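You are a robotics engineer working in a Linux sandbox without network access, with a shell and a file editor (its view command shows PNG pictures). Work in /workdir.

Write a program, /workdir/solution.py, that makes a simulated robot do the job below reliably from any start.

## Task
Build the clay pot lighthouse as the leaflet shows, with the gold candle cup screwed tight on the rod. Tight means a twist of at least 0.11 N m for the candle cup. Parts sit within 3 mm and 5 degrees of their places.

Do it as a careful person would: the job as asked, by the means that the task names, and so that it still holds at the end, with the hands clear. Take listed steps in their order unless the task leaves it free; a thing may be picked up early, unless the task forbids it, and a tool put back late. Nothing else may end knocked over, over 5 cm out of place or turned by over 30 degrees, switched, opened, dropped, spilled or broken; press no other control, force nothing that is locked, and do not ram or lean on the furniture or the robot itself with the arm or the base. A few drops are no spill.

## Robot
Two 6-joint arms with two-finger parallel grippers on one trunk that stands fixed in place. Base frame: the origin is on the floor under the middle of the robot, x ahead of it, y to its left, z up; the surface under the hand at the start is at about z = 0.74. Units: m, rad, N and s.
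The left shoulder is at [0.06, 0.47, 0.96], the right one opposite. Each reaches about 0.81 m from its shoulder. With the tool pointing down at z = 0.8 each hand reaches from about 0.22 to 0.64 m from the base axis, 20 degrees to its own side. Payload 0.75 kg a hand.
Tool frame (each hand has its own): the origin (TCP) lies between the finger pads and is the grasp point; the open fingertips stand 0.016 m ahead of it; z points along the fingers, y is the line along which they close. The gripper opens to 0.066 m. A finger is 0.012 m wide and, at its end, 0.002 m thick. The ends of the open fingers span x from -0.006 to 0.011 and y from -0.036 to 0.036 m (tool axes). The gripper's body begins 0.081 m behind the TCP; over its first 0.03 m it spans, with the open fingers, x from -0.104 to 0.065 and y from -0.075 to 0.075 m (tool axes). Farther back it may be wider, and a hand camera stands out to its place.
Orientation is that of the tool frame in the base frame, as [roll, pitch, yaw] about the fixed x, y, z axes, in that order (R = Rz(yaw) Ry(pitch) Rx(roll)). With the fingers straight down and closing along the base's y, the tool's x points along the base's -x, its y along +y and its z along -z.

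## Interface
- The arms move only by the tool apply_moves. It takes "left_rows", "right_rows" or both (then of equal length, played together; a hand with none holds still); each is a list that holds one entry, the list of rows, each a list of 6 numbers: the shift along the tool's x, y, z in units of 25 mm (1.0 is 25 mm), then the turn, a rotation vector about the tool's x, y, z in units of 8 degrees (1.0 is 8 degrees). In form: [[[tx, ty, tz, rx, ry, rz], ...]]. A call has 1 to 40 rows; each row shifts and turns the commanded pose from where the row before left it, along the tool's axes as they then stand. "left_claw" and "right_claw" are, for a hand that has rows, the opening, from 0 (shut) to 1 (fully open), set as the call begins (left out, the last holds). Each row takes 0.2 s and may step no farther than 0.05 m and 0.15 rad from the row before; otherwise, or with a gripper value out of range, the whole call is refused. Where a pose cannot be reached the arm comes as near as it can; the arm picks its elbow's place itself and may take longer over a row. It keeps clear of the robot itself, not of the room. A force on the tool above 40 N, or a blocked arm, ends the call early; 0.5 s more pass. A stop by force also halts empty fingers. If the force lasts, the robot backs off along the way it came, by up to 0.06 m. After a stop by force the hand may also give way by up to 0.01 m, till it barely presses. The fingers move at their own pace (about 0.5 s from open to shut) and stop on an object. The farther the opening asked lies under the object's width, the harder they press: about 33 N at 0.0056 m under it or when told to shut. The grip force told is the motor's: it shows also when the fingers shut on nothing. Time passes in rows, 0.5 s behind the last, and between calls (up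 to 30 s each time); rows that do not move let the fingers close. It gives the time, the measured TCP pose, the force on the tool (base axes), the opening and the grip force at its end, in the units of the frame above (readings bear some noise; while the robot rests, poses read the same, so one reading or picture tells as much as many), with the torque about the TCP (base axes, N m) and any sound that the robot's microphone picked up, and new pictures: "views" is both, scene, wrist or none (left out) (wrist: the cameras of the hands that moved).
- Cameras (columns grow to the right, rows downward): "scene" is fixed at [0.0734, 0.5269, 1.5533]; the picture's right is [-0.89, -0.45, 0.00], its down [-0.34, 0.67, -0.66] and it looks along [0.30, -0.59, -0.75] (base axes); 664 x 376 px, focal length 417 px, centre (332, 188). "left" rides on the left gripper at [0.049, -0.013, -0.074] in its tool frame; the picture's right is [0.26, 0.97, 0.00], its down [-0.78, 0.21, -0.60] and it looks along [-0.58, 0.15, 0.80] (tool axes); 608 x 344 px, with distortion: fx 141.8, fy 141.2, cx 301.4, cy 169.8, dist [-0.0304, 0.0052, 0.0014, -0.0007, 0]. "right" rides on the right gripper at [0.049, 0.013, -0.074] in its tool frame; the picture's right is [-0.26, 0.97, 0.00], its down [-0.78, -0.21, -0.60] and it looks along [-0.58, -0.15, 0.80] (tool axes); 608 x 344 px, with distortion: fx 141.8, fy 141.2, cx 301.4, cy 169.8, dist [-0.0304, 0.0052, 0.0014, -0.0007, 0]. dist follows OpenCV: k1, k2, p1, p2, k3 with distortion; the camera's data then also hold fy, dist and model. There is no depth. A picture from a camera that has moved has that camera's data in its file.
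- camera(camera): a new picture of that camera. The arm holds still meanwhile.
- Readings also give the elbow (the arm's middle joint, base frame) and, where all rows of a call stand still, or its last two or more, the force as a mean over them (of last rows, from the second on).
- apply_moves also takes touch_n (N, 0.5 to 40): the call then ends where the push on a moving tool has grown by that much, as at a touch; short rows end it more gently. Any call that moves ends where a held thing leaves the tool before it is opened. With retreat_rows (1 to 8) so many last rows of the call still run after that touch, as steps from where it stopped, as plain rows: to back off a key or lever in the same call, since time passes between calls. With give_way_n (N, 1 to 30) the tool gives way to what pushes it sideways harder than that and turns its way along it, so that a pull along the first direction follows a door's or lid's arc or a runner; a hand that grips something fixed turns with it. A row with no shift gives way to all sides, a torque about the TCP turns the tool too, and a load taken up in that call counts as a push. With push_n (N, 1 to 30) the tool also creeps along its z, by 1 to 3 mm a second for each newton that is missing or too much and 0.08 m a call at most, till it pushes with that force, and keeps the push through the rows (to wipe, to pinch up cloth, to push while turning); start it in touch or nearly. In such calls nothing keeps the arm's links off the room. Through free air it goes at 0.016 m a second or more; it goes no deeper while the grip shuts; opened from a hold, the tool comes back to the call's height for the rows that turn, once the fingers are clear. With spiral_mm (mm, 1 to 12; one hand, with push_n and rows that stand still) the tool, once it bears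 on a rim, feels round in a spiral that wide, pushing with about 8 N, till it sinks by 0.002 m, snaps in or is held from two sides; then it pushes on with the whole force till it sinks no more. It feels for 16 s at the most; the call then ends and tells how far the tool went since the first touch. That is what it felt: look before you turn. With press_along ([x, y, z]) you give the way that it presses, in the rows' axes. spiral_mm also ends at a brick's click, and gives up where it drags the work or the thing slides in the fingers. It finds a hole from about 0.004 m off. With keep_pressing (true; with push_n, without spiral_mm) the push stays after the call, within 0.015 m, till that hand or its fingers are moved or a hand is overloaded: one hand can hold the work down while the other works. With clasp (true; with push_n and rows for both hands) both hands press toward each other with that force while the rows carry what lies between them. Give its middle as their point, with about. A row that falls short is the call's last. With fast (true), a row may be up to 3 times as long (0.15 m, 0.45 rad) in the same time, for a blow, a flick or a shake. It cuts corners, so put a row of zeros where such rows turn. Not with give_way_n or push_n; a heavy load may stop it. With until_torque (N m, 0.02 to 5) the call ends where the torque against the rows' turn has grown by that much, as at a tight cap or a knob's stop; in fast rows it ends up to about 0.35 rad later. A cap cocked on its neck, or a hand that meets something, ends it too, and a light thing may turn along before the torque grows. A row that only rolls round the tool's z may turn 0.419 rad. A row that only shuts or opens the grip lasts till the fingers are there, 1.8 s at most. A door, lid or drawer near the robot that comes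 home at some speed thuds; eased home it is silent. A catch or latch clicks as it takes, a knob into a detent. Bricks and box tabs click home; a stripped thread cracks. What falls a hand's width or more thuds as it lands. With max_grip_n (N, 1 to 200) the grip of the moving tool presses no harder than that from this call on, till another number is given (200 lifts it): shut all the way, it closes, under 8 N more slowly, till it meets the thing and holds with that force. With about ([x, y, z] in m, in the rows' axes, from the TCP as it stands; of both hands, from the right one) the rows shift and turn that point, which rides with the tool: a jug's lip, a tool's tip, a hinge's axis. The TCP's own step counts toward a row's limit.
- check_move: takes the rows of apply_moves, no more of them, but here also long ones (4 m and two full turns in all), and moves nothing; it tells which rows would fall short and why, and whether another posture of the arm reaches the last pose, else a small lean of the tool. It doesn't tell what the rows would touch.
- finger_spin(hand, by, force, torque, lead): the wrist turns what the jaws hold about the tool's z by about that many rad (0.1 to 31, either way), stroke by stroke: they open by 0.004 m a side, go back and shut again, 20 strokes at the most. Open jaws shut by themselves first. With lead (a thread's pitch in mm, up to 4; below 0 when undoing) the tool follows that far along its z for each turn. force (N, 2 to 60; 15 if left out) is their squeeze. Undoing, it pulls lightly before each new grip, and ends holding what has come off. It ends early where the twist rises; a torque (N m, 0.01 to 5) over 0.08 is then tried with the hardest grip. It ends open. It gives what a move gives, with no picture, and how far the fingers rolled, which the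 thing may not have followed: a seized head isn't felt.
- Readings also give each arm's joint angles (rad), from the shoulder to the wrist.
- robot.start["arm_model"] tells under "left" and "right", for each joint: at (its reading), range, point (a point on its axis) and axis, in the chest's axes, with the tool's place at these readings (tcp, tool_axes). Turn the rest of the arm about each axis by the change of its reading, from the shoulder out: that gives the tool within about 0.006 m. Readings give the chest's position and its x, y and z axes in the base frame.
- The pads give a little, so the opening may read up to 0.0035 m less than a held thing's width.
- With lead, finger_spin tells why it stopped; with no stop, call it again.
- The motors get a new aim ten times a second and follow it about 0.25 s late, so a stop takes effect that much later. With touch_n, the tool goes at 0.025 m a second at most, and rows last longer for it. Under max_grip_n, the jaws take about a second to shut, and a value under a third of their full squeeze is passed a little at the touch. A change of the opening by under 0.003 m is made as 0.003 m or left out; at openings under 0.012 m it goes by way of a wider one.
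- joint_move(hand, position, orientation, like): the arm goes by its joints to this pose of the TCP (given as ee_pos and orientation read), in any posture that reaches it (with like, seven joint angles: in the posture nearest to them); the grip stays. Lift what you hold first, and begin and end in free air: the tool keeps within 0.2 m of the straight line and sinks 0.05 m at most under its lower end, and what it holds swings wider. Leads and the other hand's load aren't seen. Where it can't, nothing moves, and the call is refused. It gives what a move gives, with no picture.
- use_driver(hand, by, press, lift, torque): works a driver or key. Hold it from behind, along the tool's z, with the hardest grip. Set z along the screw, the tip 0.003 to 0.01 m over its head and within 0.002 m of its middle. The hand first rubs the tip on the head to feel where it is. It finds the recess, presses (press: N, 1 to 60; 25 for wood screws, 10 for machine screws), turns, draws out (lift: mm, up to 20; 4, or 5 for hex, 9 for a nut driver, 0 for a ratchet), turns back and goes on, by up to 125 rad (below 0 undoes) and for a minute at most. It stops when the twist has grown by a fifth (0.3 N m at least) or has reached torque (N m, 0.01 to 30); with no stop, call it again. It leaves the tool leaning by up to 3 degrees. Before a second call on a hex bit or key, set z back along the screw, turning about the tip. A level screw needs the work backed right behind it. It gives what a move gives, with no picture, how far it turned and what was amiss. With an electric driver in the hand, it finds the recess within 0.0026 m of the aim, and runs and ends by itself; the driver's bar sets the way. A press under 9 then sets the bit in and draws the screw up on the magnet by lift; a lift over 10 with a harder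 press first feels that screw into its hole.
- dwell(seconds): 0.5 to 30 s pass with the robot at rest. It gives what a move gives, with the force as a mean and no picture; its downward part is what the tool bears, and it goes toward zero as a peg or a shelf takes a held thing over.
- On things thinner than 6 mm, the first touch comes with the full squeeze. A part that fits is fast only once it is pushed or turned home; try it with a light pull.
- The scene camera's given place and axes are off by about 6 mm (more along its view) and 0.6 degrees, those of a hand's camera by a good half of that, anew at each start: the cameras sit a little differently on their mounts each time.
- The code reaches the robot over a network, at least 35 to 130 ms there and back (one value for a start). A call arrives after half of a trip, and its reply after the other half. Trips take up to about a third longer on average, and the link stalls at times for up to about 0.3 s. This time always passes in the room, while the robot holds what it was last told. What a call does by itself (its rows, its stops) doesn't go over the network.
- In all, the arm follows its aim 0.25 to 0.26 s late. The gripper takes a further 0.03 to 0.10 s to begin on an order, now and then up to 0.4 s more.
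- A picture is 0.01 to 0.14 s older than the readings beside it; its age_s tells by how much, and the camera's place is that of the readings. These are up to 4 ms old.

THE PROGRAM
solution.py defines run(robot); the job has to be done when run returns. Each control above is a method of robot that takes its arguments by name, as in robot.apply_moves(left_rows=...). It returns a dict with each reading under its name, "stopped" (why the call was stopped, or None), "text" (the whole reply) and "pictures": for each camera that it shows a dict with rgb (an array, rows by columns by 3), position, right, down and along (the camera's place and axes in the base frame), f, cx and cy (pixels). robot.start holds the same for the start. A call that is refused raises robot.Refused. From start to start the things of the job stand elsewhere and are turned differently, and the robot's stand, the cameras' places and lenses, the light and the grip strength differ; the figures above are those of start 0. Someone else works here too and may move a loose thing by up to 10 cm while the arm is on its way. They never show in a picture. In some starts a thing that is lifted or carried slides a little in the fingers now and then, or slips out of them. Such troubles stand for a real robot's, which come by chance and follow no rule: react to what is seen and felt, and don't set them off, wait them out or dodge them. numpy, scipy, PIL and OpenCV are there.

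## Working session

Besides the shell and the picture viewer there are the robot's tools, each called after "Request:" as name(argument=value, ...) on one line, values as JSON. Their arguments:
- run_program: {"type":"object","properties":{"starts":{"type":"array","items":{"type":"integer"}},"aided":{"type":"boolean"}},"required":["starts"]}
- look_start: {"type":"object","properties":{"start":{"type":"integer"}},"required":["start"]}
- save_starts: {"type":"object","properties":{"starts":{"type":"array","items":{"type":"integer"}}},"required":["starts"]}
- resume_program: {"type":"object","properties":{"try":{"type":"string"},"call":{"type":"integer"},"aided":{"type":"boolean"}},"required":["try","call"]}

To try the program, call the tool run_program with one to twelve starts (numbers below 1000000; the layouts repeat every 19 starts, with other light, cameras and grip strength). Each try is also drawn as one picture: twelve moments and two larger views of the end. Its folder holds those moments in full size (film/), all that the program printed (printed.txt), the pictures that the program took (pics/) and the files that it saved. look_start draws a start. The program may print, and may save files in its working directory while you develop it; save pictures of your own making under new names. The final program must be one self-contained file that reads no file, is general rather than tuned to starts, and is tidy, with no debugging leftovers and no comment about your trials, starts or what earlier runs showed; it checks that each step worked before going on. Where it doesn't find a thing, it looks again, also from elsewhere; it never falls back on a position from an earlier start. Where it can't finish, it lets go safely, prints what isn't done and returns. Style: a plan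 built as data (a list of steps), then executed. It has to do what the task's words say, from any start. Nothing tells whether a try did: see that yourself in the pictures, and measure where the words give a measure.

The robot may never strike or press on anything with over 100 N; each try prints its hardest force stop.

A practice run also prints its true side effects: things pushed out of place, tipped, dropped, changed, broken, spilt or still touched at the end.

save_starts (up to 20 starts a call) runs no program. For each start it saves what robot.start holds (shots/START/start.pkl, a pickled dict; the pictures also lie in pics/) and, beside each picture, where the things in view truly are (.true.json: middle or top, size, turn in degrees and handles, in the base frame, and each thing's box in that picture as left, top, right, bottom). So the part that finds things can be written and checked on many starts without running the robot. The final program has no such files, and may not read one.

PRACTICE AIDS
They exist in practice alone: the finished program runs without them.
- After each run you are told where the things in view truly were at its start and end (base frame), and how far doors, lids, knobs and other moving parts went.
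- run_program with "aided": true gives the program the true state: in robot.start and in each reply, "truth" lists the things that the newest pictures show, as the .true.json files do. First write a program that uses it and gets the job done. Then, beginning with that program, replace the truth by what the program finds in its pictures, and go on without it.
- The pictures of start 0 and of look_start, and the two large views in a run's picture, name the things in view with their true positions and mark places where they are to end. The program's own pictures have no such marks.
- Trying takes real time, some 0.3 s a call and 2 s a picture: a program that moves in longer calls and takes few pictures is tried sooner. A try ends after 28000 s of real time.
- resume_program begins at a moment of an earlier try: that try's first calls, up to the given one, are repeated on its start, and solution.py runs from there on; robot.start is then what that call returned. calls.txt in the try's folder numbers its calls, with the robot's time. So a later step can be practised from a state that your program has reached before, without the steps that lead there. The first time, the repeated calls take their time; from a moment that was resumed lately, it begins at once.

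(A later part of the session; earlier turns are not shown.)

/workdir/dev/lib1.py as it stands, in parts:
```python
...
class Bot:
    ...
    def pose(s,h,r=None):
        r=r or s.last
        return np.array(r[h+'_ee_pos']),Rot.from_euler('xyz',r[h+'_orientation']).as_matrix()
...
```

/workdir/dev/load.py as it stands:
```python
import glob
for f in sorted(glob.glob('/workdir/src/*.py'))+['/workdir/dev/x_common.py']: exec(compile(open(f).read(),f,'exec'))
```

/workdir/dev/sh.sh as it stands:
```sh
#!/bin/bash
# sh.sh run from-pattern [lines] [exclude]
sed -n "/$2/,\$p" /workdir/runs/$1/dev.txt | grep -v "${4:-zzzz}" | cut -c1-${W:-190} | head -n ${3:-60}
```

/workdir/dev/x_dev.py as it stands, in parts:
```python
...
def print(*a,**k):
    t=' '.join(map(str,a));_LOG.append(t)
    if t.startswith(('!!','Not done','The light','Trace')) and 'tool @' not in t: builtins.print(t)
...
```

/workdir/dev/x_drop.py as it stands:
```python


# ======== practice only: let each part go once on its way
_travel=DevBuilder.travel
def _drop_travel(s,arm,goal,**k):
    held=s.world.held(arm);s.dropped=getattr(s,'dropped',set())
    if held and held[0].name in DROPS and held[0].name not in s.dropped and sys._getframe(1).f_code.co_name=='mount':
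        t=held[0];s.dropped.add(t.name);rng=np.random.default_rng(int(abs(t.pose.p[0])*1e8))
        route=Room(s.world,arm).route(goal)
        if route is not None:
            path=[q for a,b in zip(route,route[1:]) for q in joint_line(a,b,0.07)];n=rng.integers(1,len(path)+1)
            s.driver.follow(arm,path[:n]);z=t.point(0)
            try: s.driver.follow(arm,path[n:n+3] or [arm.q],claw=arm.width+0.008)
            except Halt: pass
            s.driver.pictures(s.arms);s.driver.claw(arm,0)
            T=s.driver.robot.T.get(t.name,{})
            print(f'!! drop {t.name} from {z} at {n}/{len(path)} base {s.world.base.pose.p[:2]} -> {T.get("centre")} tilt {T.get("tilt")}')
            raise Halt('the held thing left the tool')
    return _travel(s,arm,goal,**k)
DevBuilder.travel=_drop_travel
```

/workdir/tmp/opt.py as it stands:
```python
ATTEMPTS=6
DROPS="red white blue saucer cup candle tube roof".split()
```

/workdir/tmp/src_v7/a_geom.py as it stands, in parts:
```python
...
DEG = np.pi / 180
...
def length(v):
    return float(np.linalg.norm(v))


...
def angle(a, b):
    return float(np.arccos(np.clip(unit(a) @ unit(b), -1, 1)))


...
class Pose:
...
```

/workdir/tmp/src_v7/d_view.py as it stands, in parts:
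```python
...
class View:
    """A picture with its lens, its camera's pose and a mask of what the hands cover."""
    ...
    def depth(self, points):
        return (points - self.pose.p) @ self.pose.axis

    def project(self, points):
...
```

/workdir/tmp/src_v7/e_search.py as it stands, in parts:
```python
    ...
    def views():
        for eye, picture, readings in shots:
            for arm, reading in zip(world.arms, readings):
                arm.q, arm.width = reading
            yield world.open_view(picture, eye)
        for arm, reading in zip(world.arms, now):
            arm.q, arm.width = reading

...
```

```bash
cd /workdir; printf 'ATTEMPTS=3\nDROPS="saucer cup candle tube roof".split()\n' > tmp/opt.py; dev/mk.sh dev/x_common.py tmp/opt.py dev/x_dev.py dev/x_drop.py; cat dev/see.py; W=150 dev/sh.sh 032_start67 "drop white" 24 "trim\|vs base"; W=150 dev/sh.sh 032_start60 "drop white" 14 "trim\|vs base"
```

```text
2310 solution.py
# see.py run call arm [thing] [zoom] -> tmp/see.png : picture with the outlines as the program had them
exec(open('/workdir/dev/load.py').read())
import sys
run,call,name=sys.argv[1],int(sys.argv[2]),{'l':'left','r':'right'}[sys.argv[3]]
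L=pickle.load(open(f'/workdir/runs/{run}/log.pkl','rb'));R=pickle.load(open(f'/workdir/runs/{run}/views.pkl','rb'))
pic=L[call][2]['pictures'][name];rec=[r for r in R if r[0]==call and r[1]==name]
k=int(sys.argv[5]) if len(sys.argv)>5 else 2
v=View(pic,Pose(*rec[0][3]) if rec else None)
im=cv2.resize(v.raw[:,:,::-1].astype('u1'),None,fx=k,fy=k,interpolation=cv2.INTER_CUBIC);raw=im.copy()
if rec:
    P={n:Pose(*p) for n,p in rec[0][4].items()};v.mask=np.unpackbits(rec[0][5]).reshape(v.mask.shape)
    for n,p in P.items():
        if angle(p.p-v.pose.p,v.pose.axis)>75*DEG: continue
        pts,T,S=visible_outline(v,SHAPES[n],p,[(SHAPES[m],q) for m,q in P.items() if m!=n])
        for q,s in zip((v.project(pts)+.5)*k-.5,S): cv2.circle(im,(int(round(q[0])),int(round(q[1]))),1 if k>2 else 0,(255,0,255) if s else (0,255,0),-1)
    if len(sys.argv)>4 and sys.argv[4]!='-':
        c=v.project(P[sys.argv[4]]([0,0,SHAPES[sys.argv[4]].height/2]))*k;h=250
        x,y=int(np.clip(c[0]-h,0,im.shape[1]-2*h)),int(np.clip(c[1]-h,0,im.shape[0]-2*h));im=np.hstack([raw[y:y+2*h,x:x+2*h],im[y:y+2*h,x:x+2*h]])
cv2.imwrite('/workdir/tmp/see.png',im)
!! drop white from [ 0.442 -0.157  0.952] at 15/20 base [ 0.475 -0.13 ] -> [0.206, -0.228, 0.764] tilt 180
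!! put on the white pot: the held thing left the tool @161
Could not put on the white pot: the held thing left the tool
== 3 put on the white pot @166 t=253.0
   look 171 watch l:red+0.95 l:cup+0.83 l:blu+0.93 l:bas+0.93 l:whi-0.00 l:roo+0.63
   look 172 is_seated r:red+1.00 r:bas+0.80 r:whi-0.42
   look 173 is_seated l:whi-0.14 l:red+1.00 l:bas+0.90
  seated False white [-0.1 -0.0 0.0] tilt 0.1 upset True [-265.0 -97.0 -66.0] 180
   look 178 watch r:whi-0.31 r:roo+0.98 r:red+1.00 r:cup+0.95 r:bas+0.94 r:blu+1.00 r:tub+0.89 r:can+1.00
   look 179 is_seated 
   look 180 is_seated r:whi-0.26 r:red+0.99 r:bas+0.93
  seated False white [-0.2 -0.3 -0.0] tilt 0.1 upset True [-265.0 -97.0 -66.0] 180
  pick white right lean 15 turn 0 score 1.98 @180
   look 183 approach r:whi+0.68 r:blu+0.97 r:tub+1.00 r:roo+0.94 r:bas- r:red- r:cup+1.00
   look 186 pick r:whi-0.41 r:tub+0.97 r:roo+0.96 r:cup+1.00 r:blu+1.00 r:bas+0.87 r:can+0.89 r:red+1.00
  pick white right lean 15 turn 0 score 1.98 @187
   look 190 approach r:whi-0.39 r:blu+0.97 r:tub+0.98 r:roo+1.00 r:cup+1.00 r:can+0.80 r:bas+0.90
!! put on the white pot: the white is not where it was @190
Could not put on the white pot: the white is not where it was
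   look 195 recover l:tub+0.95 r:blu+1.00 r:bas+0.94 r:red+0.98 r:tub+1.00 r:roo+1.00 r:cup+1.00 r:can+0.77
== 0 find the parts @195 t=302.3
  truth red[0.0 0.0]z20t0 | err bas4 red4 whi588 blu4 sau5 cup5 can5 tub5 roo5
== 3 put on the white pot @235 t=360.1
  pick white left lean 66 turn 12 score 1.33 @235
!! drop white from [0.395 0.067 0.949] at 20/23 base [0.408 0.087] -> [0.202, -0.171, 0.764] tilt 105
!! put on the white pot: the held thing left the tool @134
Could not put on the white pot: the held thing left the tool
== 3 put on the white pot @139 t=203.8
   look 144 watch l:red+1.00 l:roo+0.75 l:blu+0.95 l:cup+1.00 l:bas+0.87 l:whi-0.07
   look 145 is_seated 
   look 146 is_seated l:whi-0.33 l:red+1.00 l:bas+0.83
  seated False white [0.2 -0.6 0.0] tilt 0.0 upset True [-203.0 -258.0 -66.0] 105
   look 151 watch r:whi-0.26 r:roo+0.82 r:tub+0.91 r:red+1.00 r:bas+0.83
   look 152 is_seated l:bas+0.91 l:whi-0.26-0.84 l:red+1.00
   look 153 is_seated r:whi-0.26 r:red+1.00 r:bas+0.81
  seated False white [0.2 0.1 -0.0] tilt 0.1 upset True [-203.0 -258.0 -66.0] 105
  pick white left lean 15 turn 0 score 1.99 @153
   look 158 approach l:whi-0.33 l:roo+0.84 l:tub+1.00 l:bas+0.92 l:red+1.00 l:blu+0.97
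```

Request:
run_program(starts=[59,61,64,66,68,70,72,75], aided=true)

```text
start 59: the program ran to its end; ended at 1433 s after 925 calls; force stops 0; side effects: none; picture: runs/033_start59/film.png
truly, at the start (base frame, m): lighthouse base middle [0.425, -0.042, 0.83], turned -91.0 degrees; large red pot middle [0.504, 0.202, 0.777], turned 145.0 degrees; medium white pot middle [0.358, -0.183, 0.773], turned -37.0 degrees; small blue pot middle [0.308, -0.061, 0.769], turned 45.0 degrees; gallery saucer middle [0.47, -0.197, 0.755], turned 23.0 degrees; battery candle middle [0.532, -0.391, 0.756], turned 174.0 degrees; lantern tube middle [0.391, 0.116, 0.779], turned 28.0 degrees; lighthouse roof middle [0.414, -0.384, 0.761], turned -23.0 degrees; candle cup middle [0.402, 0.251, 0.751], turned -112.0 degrees; lighthouse project board middle [0.505, -0.043, 0.744], turned -91.0 degrees; lighthouse leaflet middle [0.678, -0.046, 0.882], turned -91.0 degrees
truly, at the end (base frame, m): lighthouse base middle [0.404, -0.079, 0.83], turned -133.0 degrees; large red pot middle [0.403, -0.08, 0.797], turned 28.0 degrees; medium white pot middle [0.404, -0.079, 0.841], turned -73.0 degrees; small blue pot middle [0.403, -0.079, 0.877], turned -8.0 degrees; gallery saucer middle [0.404, -0.079, 0.903], turned -36.0 degrees; lantern tube middle [0.404, -0.078, 0.931], turned 66.0 degrees; lighthouse roof middle [0.405, -0.078, 0.976], turned -102.0 degrees; teal t-shirt middle [0.478, -0.588, 0.772], its own corners (two of the hem, then the upper outer ends) [[0.453, -0.616, 0.741], [0.464, -0.557, 0.741], [0.448, -0.498, 0.741], [0.523, -0.633, 0.741]], the middle of its top edge [0.493, -0.565, 0.801], 19% lying open
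!! drop saucer from [ 0.442 -0.168  0.892] at 4/15 base [ 0.415 -0.073] -> [0.441, -0.168, 0.755] tilt 0
!! put on the saucer: the saucer cannot be reached @235
!! drop cup from [ 0.416 -0.076  0.956] at 11/12 base [ 0.416 -0.075] -> [0.414, -0.073, 0.918] tilt 0
!! drop candle from [ 0.464 -0.178  0.978] at 11/16 base [ 0.405 -0.082] -> [0.44, -0.197, 0.768] tilt 90
!! put the candle in the cup: the candle cannot be reached @622
!! drop tube from [0.419 0.017 0.937] at 8/17 base [ 0.406 -0.082] -> [0.417, 0.019, 0.779] tilt 0
!! drop roof from [ 0.378 -0.141  0.994] at 14/21 base [ 0.406 -0.082] -> [0.287, -0.286, 0.77] tilt 0
!! put the roof on the tube: the roof is not where it was @847
The lighthouse is built.

start 61: the program ran to its end; ended at 344 s after 221 calls; force stops 0; side effects: none; picture: runs/033_start61/film.png
truly, at the start (base frame, m): lighthouse base middle [0.372, -0.097, 0.83], turned -46.0 degrees; large red pot middle [0.304, 0.204, 0.774], turned 5.0 degrees; medium white pot middle [0.291, -0.304, 0.773], turned 3.0 degrees; small blue pot middle [0.5, 0.093, 0.769], turned -88.0 degrees; gallery saucer middle [0.426, -0.31, 0.755], turned -19.0 degrees; battery candle middle [0.526, -0.323, 0.765], turned 109.0 degrees; lantern tube middle [0.406, 0.068, 0.779], turned 26.0 degrees; lighthouse roof middle [0.365, -0.469, 0.761], turned 71.0 degrees; candle cup middle [0.502, -0.01, 0.76], turned 153.0 degrees; lighthouse project board middle [0.473, -0.066, 0.744], turned -87.0 degrees; lighthouse leaflet middle [0.647, -0.058, 0.882], turned -87.0 degrees; teal t-shirt middle [0.428, -0.639, 0.772], its own corners (two of the hem, then the upper outer ends) [[0.403, -0.666, 0.741], [0.413, -0.607, 0.741], [0.398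, -0.548, 0.741], [0.472, -0.683, 0.741]], the middle of its top edge [0.443, -0.615, 0.801], 19% lying open
truly, at the end (base frame, m): lighthouse base middle [0.372, -0.098, 0.83], turned -46.0 degrees; large red pot middle [0.371, -0.099, 0.797], turned -122.0 degrees; medium white pot middle [0.371, -0.098, 0.841], turned 21.0 degrees; small blue pot middle [0.371, -0.098, 0.877], turned -79.0 degrees; gallery saucer middle [0.451, -0.141, 0.755], turned -99.0 degrees; battery candle middle [0.526, -0.323, 0.765], turned 109.0 degrees; lantern tube middle [0.406, 0.068, 0.779], turned 26.0 degrees; lighthouse roof middle [0.365, -0.469, 0.761], turned 71.0 degrees; candle cup middle [0.502, -0.01, 0.76], turned 153.0 degrees; teal t-shirt middle [0.428, -0.639, 0.772], its own corners (two of the hem, then the upper outer ends) [[0.403, -0.666, 0.741], [0.413, -0.607, 0.741], [0.398, -0.548, 0.741], [0.472, -0.683, 0.741]], the middle of its top edge [0.443, -0.615, 0.801], 19% lying open; lighthouse project board middle [0.473, -0.066, 0.744], turned -87.0 degrees
!! drop saucer from [ 0.414 -0.146  0.969] at 12/15 base [ 0.368 -0.103] -> [0.451, -0.141, 0.755] tilt 180
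!! put on the saucer: the saucer cannot be reached @209
!! put on the saucer: the saucer cannot be reached @214
Not done: put on the saucer; start the cup on the rod; screw the cup tight; put the candle in the cup; put the tube over the candle; put the roof on the tube; draw the hands back

start 64: the program ran to its end; ended at 596 s after 406 calls; force stops 0; side effects: none; picture: runs/033_start64/film.png
truly, at the start (base frame, m): lighthouse base middle [0.41, 0.045, 0.83], turned 152.0 degrees; large red pot middle [0.435, 0.299, 0.777], turned -23.0 degrees; medium white pot middle [0.368, -0.276, 0.764], turned 101.0 degrees; small blue pot middle [0.317, 0.387, 0.76], turned 135.0 degrees; gallery saucer middle [0.462, -0.223, 0.754], turned -171.0 degrees; battery candle middle [0.349, 0.163, 0.765], turned -2.0 degrees; lantern tube middle [0.289, 0.062, 0.779], turned -176.0 degrees; lighthouse roof middle [0.387, -0.087, 0.77], turned -78.0 degrees; candle cup middle [0.28, -0.067, 0.76], turned -10.0 degrees; lighthouse project board middle [0.46, 0.042, 0.744], turned -90.0 degrees; lighthouse leaflet middle [0.634, 0.042, 0.882], turned -90.0 degrees
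truly, at the end (base frame, m): lighthouse base middle [0.396, 0.066, 0.83], turned 148.0 degrees; large red pot middle [0.396, 0.065, 0.797], turned 52.0 degrees; medium white pot middle [0.396, 0.066, 0.841], turned 36.0 degrees; small blue pot middle [0.395, 0.067, 0.877], turned -144.0 degrees; gallery saucer middle [0.396, 0.067, 0.903], turned -54.0 degrees; battery candle middle [0.349, 0.163, 0.765], turned -2.0 degrees; lantern tube middle [0.289, 0.062, 0.779], turned -176.0 degrees; lighthouse roof middle [0.387, -0.087, 0.77], turned -78.0 degrees; candle cup middle [0.316, 0.011, 0.76], turned 6.0 degrees; teal t-shirt middle [0.428, -0.489, 0.772], its own corners (two of the hem, then the upper outer ends) [[0.403, -0.516, 0.741], [0.413, -0.457, 0.741], [0.398, -0.398, 0.741], [0.472, -0.533, 0.741]], the middle of its top edge [0.443, -0.465, 0.801], 19% lying open; lighthouse project board middle [0.46, 0.042, 0.744], turned -90.0 degrees
!! drop saucer from [0.398 0.062 0.968] at 23/25 base [0.398 0.062] -> [0.396, 0.067, 0.903] tilt 0
!! drop cup from [0.318 0.009 0.954] at 10/15 base [0.398 0.063] -> [0.316, 0.011, 0.76] tilt 0
!! start the cup on the rod: the cup could not be taken up @323
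!! start the cup on the rod: the cup could not be taken up @400
Not done: start the cup on the rod; screw the cup tight; put the candle in the cup; put the tube over the candle; put the roof on the tube; draw the hands back

start 66: the program ran to its end; ended at 470 s after 295 calls; force stops 0; side effects: none; picture: runs/033_start66/film.png
truly, at the start (base frame, m): lighthouse base middle [0.483, -0.103, 0.83], turned -36.0 degrees; large red pot middle [0.409, 0.202, 0.777], turned 79.0 degrees; medium white pot middle [0.321, -0.22, 0.773], turned 38.0 degrees; small blue pot middle [0.342, 0.062, 0.769], turned -151.0 degrees; gallery saucer middle [0.436, -0.284, 0.755], turned 176.0 degrees; battery candle middle [0.313, -0.054, 0.765], turned 79.0 degrees; lantern tube middle [0.35, -0.128, 0.779], turned -23.0 degrees; lighthouse roof middle [0.512, -0.294, 0.77], turned 177.0 degrees; candle cup middle [0.377, 0.329, 0.751], turned 56.0 degrees; lighthouse project board middle [0.519, -0.058, 0.744], turned -93.0 degrees; teal t-shirt middle [0.478, -0.539, 0.772], its own corners (two of the hem, then the upper outer ends) [[0.453, -0.566, 0.741], [0.463, -0.507, 0.741], [0.448, -0.448, 0.741], [0.522, -0.583, 0.741]], the middle of its top edge [0.493, -0.515, 0.801], 19% lying open; lighthouse leaflet middle [0.693, -0.067, 0.882], turned -93.0 degrees
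truly, at the end (base frame, m): lighthouse base middle [0.459, -0.112, 0.83], turned -39.0 degrees; large red pot middle [0.458, -0.113, 0.797], turned 127.0 degrees; medium white pot middle [0.459, -0.112, 0.841], turned 39.0 degrees; small blue pot middle [0.459, -0.111, 0.877], turned -171.0 degrees; gallery saucer middle [0.406, -0.17, 0.765], turned -142.0 degrees; battery candle middle [0.313, -0.054, 0.765], turned 79.0 degrees; lantern tube middle [0.35, -0.128, 0.779], turned -23.0 degrees; lighthouse roof middle [0.512, -0.294, 0.77], turned 177.0 degrees; candle cup middle [0.377, 0.329, 0.751], turned 56.0 degrees; teal t-shirt middle [0.478, -0.539, 0.772], its own corners (two of the hem, then the upper outer ends) [[0.453, -0.566, 0.741], [0.463, -0.507, 0.741], [0.448, -0.448, 0.741], [0.522, -0.583, 0.741]], the middle of its top edge [0.493, -0.515, 0.801], 19% lying open
!! drop saucer from [ 0.41  -0.154  0.958] at 9/15 base [ 0.456 -0.112] -> [0.406, -0.17, 0.765] tilt 21
!! put on the saucer: the saucer cannot be reached @282
!! put on the saucer: the saucer cannot be reached @288
Not done: put on the saucer; start the cup on the rod; screw the cup tight; put the candle in the cup; put the tube over the candle; put the roof on the tube; draw the hands back

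start 68: the program ran to its end; ended at 475 s after 275 calls; force stops 0; side effects: none; picture: runs/033_start68/film.png
truly, at the start (base frame, m): lighthouse base middle [0.452, 0.026, 0.83], turned -93.0 degrees; large red pot middle [0.384, 0.254, 0.777], turned -96.0 degrees; medium white pot middle [0.338, -0.106, 0.773], turned 12.0 degrees; small blue pot middle [0.456, 0.147, 0.769], turned -54.0 degrees; gallery saucer middle [0.484, -0.253, 0.752], turned 22.0 degrees; battery candle middle [0.372, -0.219, 0.765], turned 132.0 degrees; lantern tube middle [0.411, 0.401, 0.77], turned 163.0 degrees; lighthouse roof middle [0.545, -0.109, 0.77], turned 168.0 degrees; candle cup middle [0.593, 0.347, 0.751], turned -127.0 degrees; lighthouse project board middle [0.532, 0.021, 0.744], turned -93.0 degrees
truly, at the end (base frame, m): lighthouse base middle [0.366, 0.062, 0.83], turned -100.0 degrees; large red pot middle [0.366, 0.061, 0.797], turned -96.0 degrees; medium white pot middle [0.367, 0.062, 0.841], turned 70.0 degrees; small blue pot middle [0.366, 0.062, 0.877], turned -68.0 degrees; gallery saucer middle [0.319, 0.0, 0.766], turned 109.0 degrees; battery candle middle [0.372, -0.219, 0.765], turned 132.0 degrees; lantern tube middle [0.411, 0.401, 0.77], turned 163.0 degrees; lighthouse roof middle [0.546, -0.109, 0.77], turned 168.0 degrees; candle cup middle [0.593, 0.347, 0.751], turned -127.0 degrees; teal t-shirt middle [0.478, -0.489, 0.772], its own corners (two of the hem, then the upper outer ends) [[0.453, -0.516, 0.741], [0.463, -0.457, 0.741], [0.448, -0.398, 0.741], [0.522, -0.533, 0.741]], the middle of its top edge [0.493, -0.465, 0.801], 19% lying open
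!! drop saucer from [0.337 0.006 0.958] at 18/25 base [0.368 0.058] -> [0.319, 0.0, 0.766] tilt 22
!! put on the saucer: the saucer cannot be reached @226
!! put on the saucer: the saucer could not be taken up @269
Not done: put on the saucer; start the cup on the rod; screw the cup tight; put the candle in the cup; put the tube over the candle; put the roof on the tube; draw the hands back

start 70: the program ran to its end; ended at 369 s after 230 calls; force stops 0; side effects: none; picture: runs/033_start70/film.png
truly, at the start (base frame, m): lighthouse base middle [0.446, 0.025, 0.83], turned -94.0 degrees; large red pot middle [0.475, 0.277, 0.777], turned 10.0 degrees; medium white pot middle [0.328, -0.1, 0.773], turned -118.0 degrees; small blue pot middle [0.375, 0.155, 0.769], turned -94.0 degrees; gallery saucer middle [0.474, -0.253, 0.752], turned 17.0 degrees; battery candle middle [0.31, -0.198, 0.765], turned 155.0 degrees; lantern tube middle [0.466, 0.159, 0.779], turned 88.0 degrees; lighthouse roof middle [0.506, -0.105, 0.77], turned -94.0 degrees; candle cup middle [0.568, 0.184, 0.76], turned -7.0 degrees; lighthouse project board middle [0.525, 0.019, 0.744], turned -94.0 degrees; lighthouse leaflet middle [0.699, 0.006, 0.882], turned -94.0 degrees
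truly, at the end (base frame, m): lighthouse base middle [0.339, 0.036, 0.83], turned -104.0 degrees; large red pot middle [0.338, 0.036, 0.797], turned -1.0 degrees; medium white pot middle [0.338, 0.037, 0.841], turned -112.0 degrees; small blue pot middle [0.339, 0.036, 0.877], turned -109.0 degrees; gallery saucer middle [0.295, -0.008, 0.768], turned 156.0 degrees; battery candle middle [0.31, -0.198, 0.765], turned 155.0 degrees; lantern tube middle [0.466, 0.158, 0.779], turned 88.0 degrees; lighthouse roof middle [0.506, -0.105, 0.77], turned -94.0 degrees; candle cup middle [0.568, 0.184, 0.76], turned -7.0 degrees; teal t-shirt middle [0.478, -0.539, 0.772], its own corners (two of the hem, then the upper outer ends) [[0.453, -0.566, 0.741], [0.463, -0.507, 0.741], [0.448, -0.448, 0.741], [0.522, -0.583, 0.741]], the middle of its top edge [0.493, -0.515, 0.801], 19% lying open
!! drop saucer from [0.332 0.028 0.944] at 24/25 base [0.337 0.035] -> [0.295, -0.008, 0.768] tilt 153
!! put on the saucer: the saucer cannot be reached @218
!! put on the saucer: the saucer cannot be reached @223
Not done: put on the saucer; start the cup on the rod; screw the cup tight; put the candle in the cup; put the tube over the candle; put the roof on the tube; draw the hands back

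start 72: the program ran to its end; ended at 1120 s after 821 calls; force stops 0; side effects: none; picture: runs/033_start72/film.png
truly, at the start (base frame, m): lighthouse base middle [0.487, -0.128, 0.83], turned -89.0 degrees; large red pot middle [0.491, 0.119, 0.777], turned -89.0 degrees; medium white pot middle [0.47, -0.261, 0.773], turned -19.0 degrees; small blue pot middle [0.358, -0.035, 0.769], turned -174.0 degrees; gallery saucer middle [0.589, -0.355, 0.755], turned 30.0 degrees; battery candle middle [0.431, -0.399, 0.763], turned 103.0 degrees; lantern tube middle [0.386, 0.048, 0.779], turned 156.0 degrees; lighthouse roof middle [0.595, -0.255, 0.77], turned 14.0 degrees; candle cup middle [0.41, 0.143, 0.756], turned -21.0 degrees; lighthouse project board middle [0.567, -0.127, 0.744], turned -89.0 degrees; lighthouse leaflet middle [0.74, -0.124, 0.882], turned -89.0 degrees; teal t-shirt middle [0.528, -0.639, 0.772], its own corners (two of the hem, then the upper outer ends) [[0.503, -0.666, 0.741], [0.513, -0.607, 0.741], [0.498, -0.548, 0.741], [0.572, -0.683, 0.741]], the middle of its top edge [0.543, -0.615, 0.801], 19% lying open
truly, at the end (base frame, m): lighthouse base middle [0.48, -0.138, 0.83], turned -94.0 degrees; large red pot middle [0.48, -0.137, 0.797], turned -158.0 degrees; medium white pot middle [0.48, -0.138, 0.841], turned -14.0 degrees; small blue pot middle [0.481, -0.138, 0.877], turned 164.0 degrees; gallery saucer middle [0.481, -0.138, 0.903], turned 15.0 degrees; lantern tube middle [0.481, -0.138, 0.931], turned 123.0 degrees; lighthouse roof middle [0.48, -0.139, 0.976], turned 28.0 degrees; teal t-shirt middle [0.528, -0.639, 0.772], its own corners (two of the hem, then the upper outer ends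) [[0.503, -0.666, 0.741], [0.513, -0.607, 0.741], [0.498, -0.548, 0.741], [0.572, -0.683, 0.741]], the middle of its top edge [0.543, -0.615, 0.801], 19% lying open; lighthouse project board middle [0.567, -0.127, 0.744], turned -89.0 degrees
!! drop saucer from [ 0.576 -0.305  0.852] at 2/13 base [ 0.481 -0.131] -> [0.58, -0.315, 0.755] tilt 0
!! drop cup from [ 0.458 -0.013  0.912] at 13/29 base [ 0.481 -0.132] -> [0.459, -0.049, 0.76] tilt 0
!! put the candle in the cup: the candle is not where it was @590
!! drop candle from [ 0.527 -0.365  0.939] at 5/15 base [ 0.475 -0.139] -> [0.544, -0.357, 0.765] tilt 0
!! drop tube from [0.38  0.041 0.868] at 2/15 base [ 0.476 -0.138] -> [0.385, 0.042, 0.779] tilt 0
!! drop roof from [ 0.58  -0.241  0.846] at 1/13 base [ 0.475 -0.139] -> [0.577, -0.237, 0.77] tilt 0
The lighthouse is built.

start 75: the program ran to its end; ended at 648 s after 427 calls; force stops 0; side effects: none; picture: runs/033_start75/film.png
truly, at the start (base frame, m): lighthouse base middle [0.43, -0.008, 0.83], turned -90.0 degrees; large red pot middle [0.494, 0.207, 0.777], turned -94.0 degrees; medium white pot middle [0.381, -0.134, 0.773], turned -176.0 degrees; small blue pot middle [0.418, 0.325, 0.76], turned 127.0 degrees; gallery saucer middle [0.416, -0.345, 0.746], turned -83.0 degrees; battery candle middle [0.294, -0.042, 0.765], turned -178.0 degrees; lantern tube middle [0.407, 0.19, 0.779], turned 166.0 degrees; lighthouse roof middle [0.514, -0.24, 0.77], turned -61.0 degrees; candle cup middle [0.315, 0.263, 0.756], turned 9.0 degrees; lighthouse project board middle [0.51, -0.008, 0.744], turned -90.0 degrees; lighthouse leaflet middle [0.684, -0.008, 0.882], turned -90.0 degrees; teal t-shirt middle [0.478,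 -0.538, 0.772], its own corners (two of the hem, then the upper outer ends) [[0.453, -0.566, 0.741], [0.464, -0.507, 0.741], [0.448, -0.448, 0.741], [0.523, -0.583, 0.741]], the middle of its top edge [0.493, -0.515, 0.801], 19% lying open
truly, at the end (base frame, m): lighthouse base middle [0.363, 0.064, 0.83], turned -84.0 degrees; large red pot middle [0.363, 0.063, 0.797], turned -116.0 degrees; medium white pot middle [0.363, 0.064, 0.841], turned 149.0 degrees; small blue pot middle [0.363, 0.065, 0.877], turned 101.0 degrees; gallery saucer middle [0.365, 0.064, 0.903], turned -108.0 degrees; battery candle middle [0.294, -0.042, 0.765], turned -178.0 degrees; lantern tube middle [0.407, 0.19, 0.779], turned 166.0 degrees; lighthouse roof middle [0.514, -0.24, 0.77], turned -61.0 degrees; teal t-shirt middle [0.478, -0.538, 0.772], its own corners (two of the hem, then the upper outer ends) [[0.453, -0.566, 0.741], [0.464, -0.507, 0.741], [0.448, -0.448, 0.741], [0.523, -0.583, 0.741]], the middle of its top edge [0.493, -0.515, 0.801], 19% lying open
!! put on the red pot: stopped in row 7 (left hand): the held thing left the tool; the commanded pose is now the measured one @64
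!! drop saucer from [ 0.42  -0.334  0.813] at 1/28 base [0.367 0.06 ] -> [0.419, -0.332, 0.746] tilt 0
!! drop cup from [0.33  0.108 0.96 ] at 19/24 base [0.367 0.061] -> [0.206, 0.275, 0.751] tilt 180
!! start the cup on the rod: the cup could not be taken up @382
!! start the cup on the rod: the cup cannot be reached @420
Not done: start the cup on the rod; screw the cup tight; put the candle in the cup; put the tube over the candle; put the roof on the tube; draw the hands back
```

```bash
cd /workdir; cat > tmp/v1.py <<'EOF'
exec(open('/workdir/dev/load.py').read())
ims=[]
for run,word,first in(('032_start67','white',190),('033_start75','cup',300),('032_start60','white',160)):
    L=pickle.load(open(f'runs/{run}/log.pkl','rb'));R=pickle.load(open(f'runs/{run}/views.pkl','rb'))
    P=[t for _,_,r in L for t in r.get('truth',[]) or [] if word in t['name'] and 'pot' in t['name'] or word=='cup' and t['name']=='candle cup'][-1]['centre'];P=np.array(P)
    c=[]
    for i,(k,kw,r) in enumerate(L):
        if i<first: continue
        for n,p in (r.get('pictures') or {}).items():
            v=View(p);a=angle(P-v.pose.p,v.pose.axis)/DEG
            if a<50:c.append((length(P-v.pose.p)+a*.003,i,n,p))
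    c.sort(key=lambda e:e[0]);print(run,P,[(round(e[0],2),e[1],e[2]) for e in c[:5]])
    for e in (c[0],c[len(c)//2]):
        v=View(e[3]);im=v.raw[:,:,::-1].astype('u1').copy()
        for x,z,col in((.2,.74,(0,0,255)),(.17,.74,(255,0,0)),(.2,.835,(0,255,255))):
            pts=np.array([[x,y,z] for y in np.arange(-.6,.6,.02)]);pts=pts[v.depth(pts)>.03]
            for q in v.project(pts): cv2.circle(im,(int(q[0]),int(q[1])),1,col,-1)
        ims.append(im)
    del L
cv2.imwrite('tmp/a.png',np.vstack([np.hstack(ims[i:i+2]) for i in (0,2,4)]))
EOF
OMP_NUM_THREADS=1 python3 tmp/v1.py
```

```text
032_start67 [ 0.206 -0.228  0.764] [(0.41, 305, 'right'), (0.41, 300, 'right')]
033_start75 [0.206 0.275 0.751] [(0.54, 318, 'right'), (0.54, 316, 'right'), (0.54, 396, 'right'), (0.54, 398, 'right')]
032_start60 [ 0.202 -0.171  0.764] [(0.44, 243, 'right'), (0.44, 218, 'right'), (0.44, 193, 'right'), (0.44, 168, 'right')]
```

View /workdir/tmp/a.png

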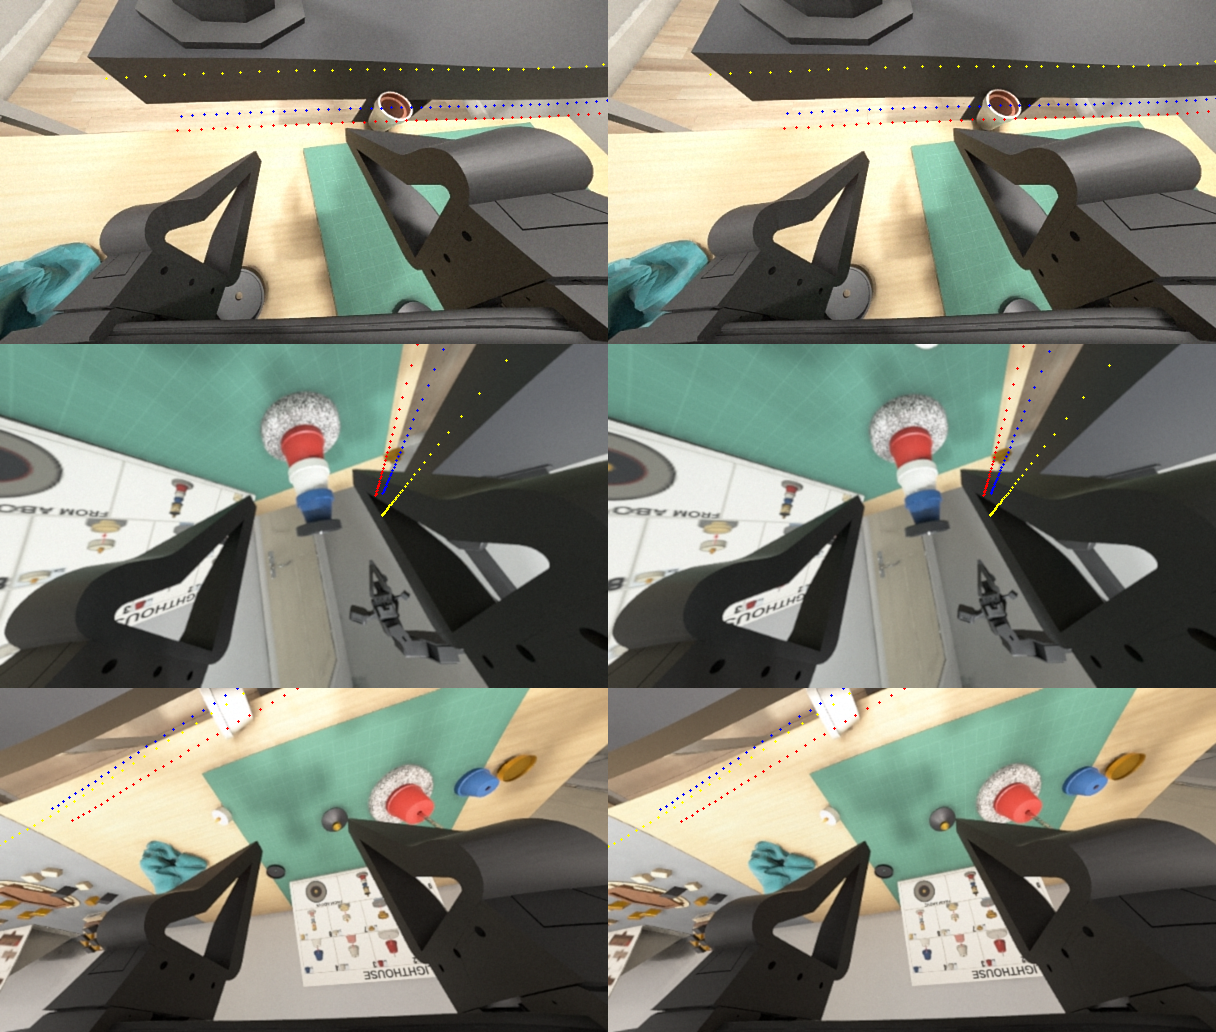

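```bash
cd /workdir; cat > tmp/v2.py <<'EOF'
exec(open('/workdir/dev/load.py').read())
ims=[]
for run in('032_start67','033_start75','032_start69'):
    L=pickle.load(open(f'runs/{run}/log.pkl','rb'));R=pickle.load(open(f'runs/{run}/views.pkl','rb'))
    c=[]
    for n,name,_,cam,P,m in R:
        cam=Pose(*cam);p=np.array([.18,cam.p[1],.835])
        a=min(angle(p+[0,d,0]-cam.p,cam.axis) for d in (-.1,0,.1))/DEG
        if a<50:c.append((np.arctan2(cam.p[2]-.835,cam.p[0]-.18)/DEG,n,name,cam,a))
    c.sort(key=lambda e:e[0]);print(run,[(round(e[0]),e[1],e[2],np.round(e[3].p,2)) for e in (c[0],c[-1])])
    for e in (c[0],c[-1]):
        v=View(L[e[1]][2]['pictures'][e[2]],e[3]);im=v.raw[:,:,::-1].astype('u1').copy()
        for x,z,col in((.18,.835,(0,0,255)),(.16,.835,(255,0,0)),(.2,.835,(0,255,255)),(.18,.81,(0,255,0))):
            pts=np.array([[x,y,z] for y in np.arange(-.6,.6,.015)]);pts=pts[v.depth(pts)>.03]
            for q in v.project(pts): cv2.circle(im,(int(q[0]),int(q[1])),1,col,-1)
        ims.append(im)
    del L
cv2.imwrite('tmp/a.png',np.vstack([np.hstack(ims[i:i+2]) for i in (0,2,4)]))
EOF
OMP_NUM_THREADS=1 python3 tmp/v2.py
```

```text
032_start67 [(32, 300, 'right', array([ 0.36, -0.41,  0.95])), (32, 305, 'right', array([ 0.36, -0.41,  0.95]))]
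033_start75 [(15, 292, 'left', array([0.36, 0.26, 0.88])), (47, 90, 'left', array([0.37, 0.14, 1.04]))]
032_start69 [(-7, 267, 'left', array([0.4 , 0.31, 0.81])), (30, 701, 'right', array([ 0.48, -0.05,  1.01]))]
```

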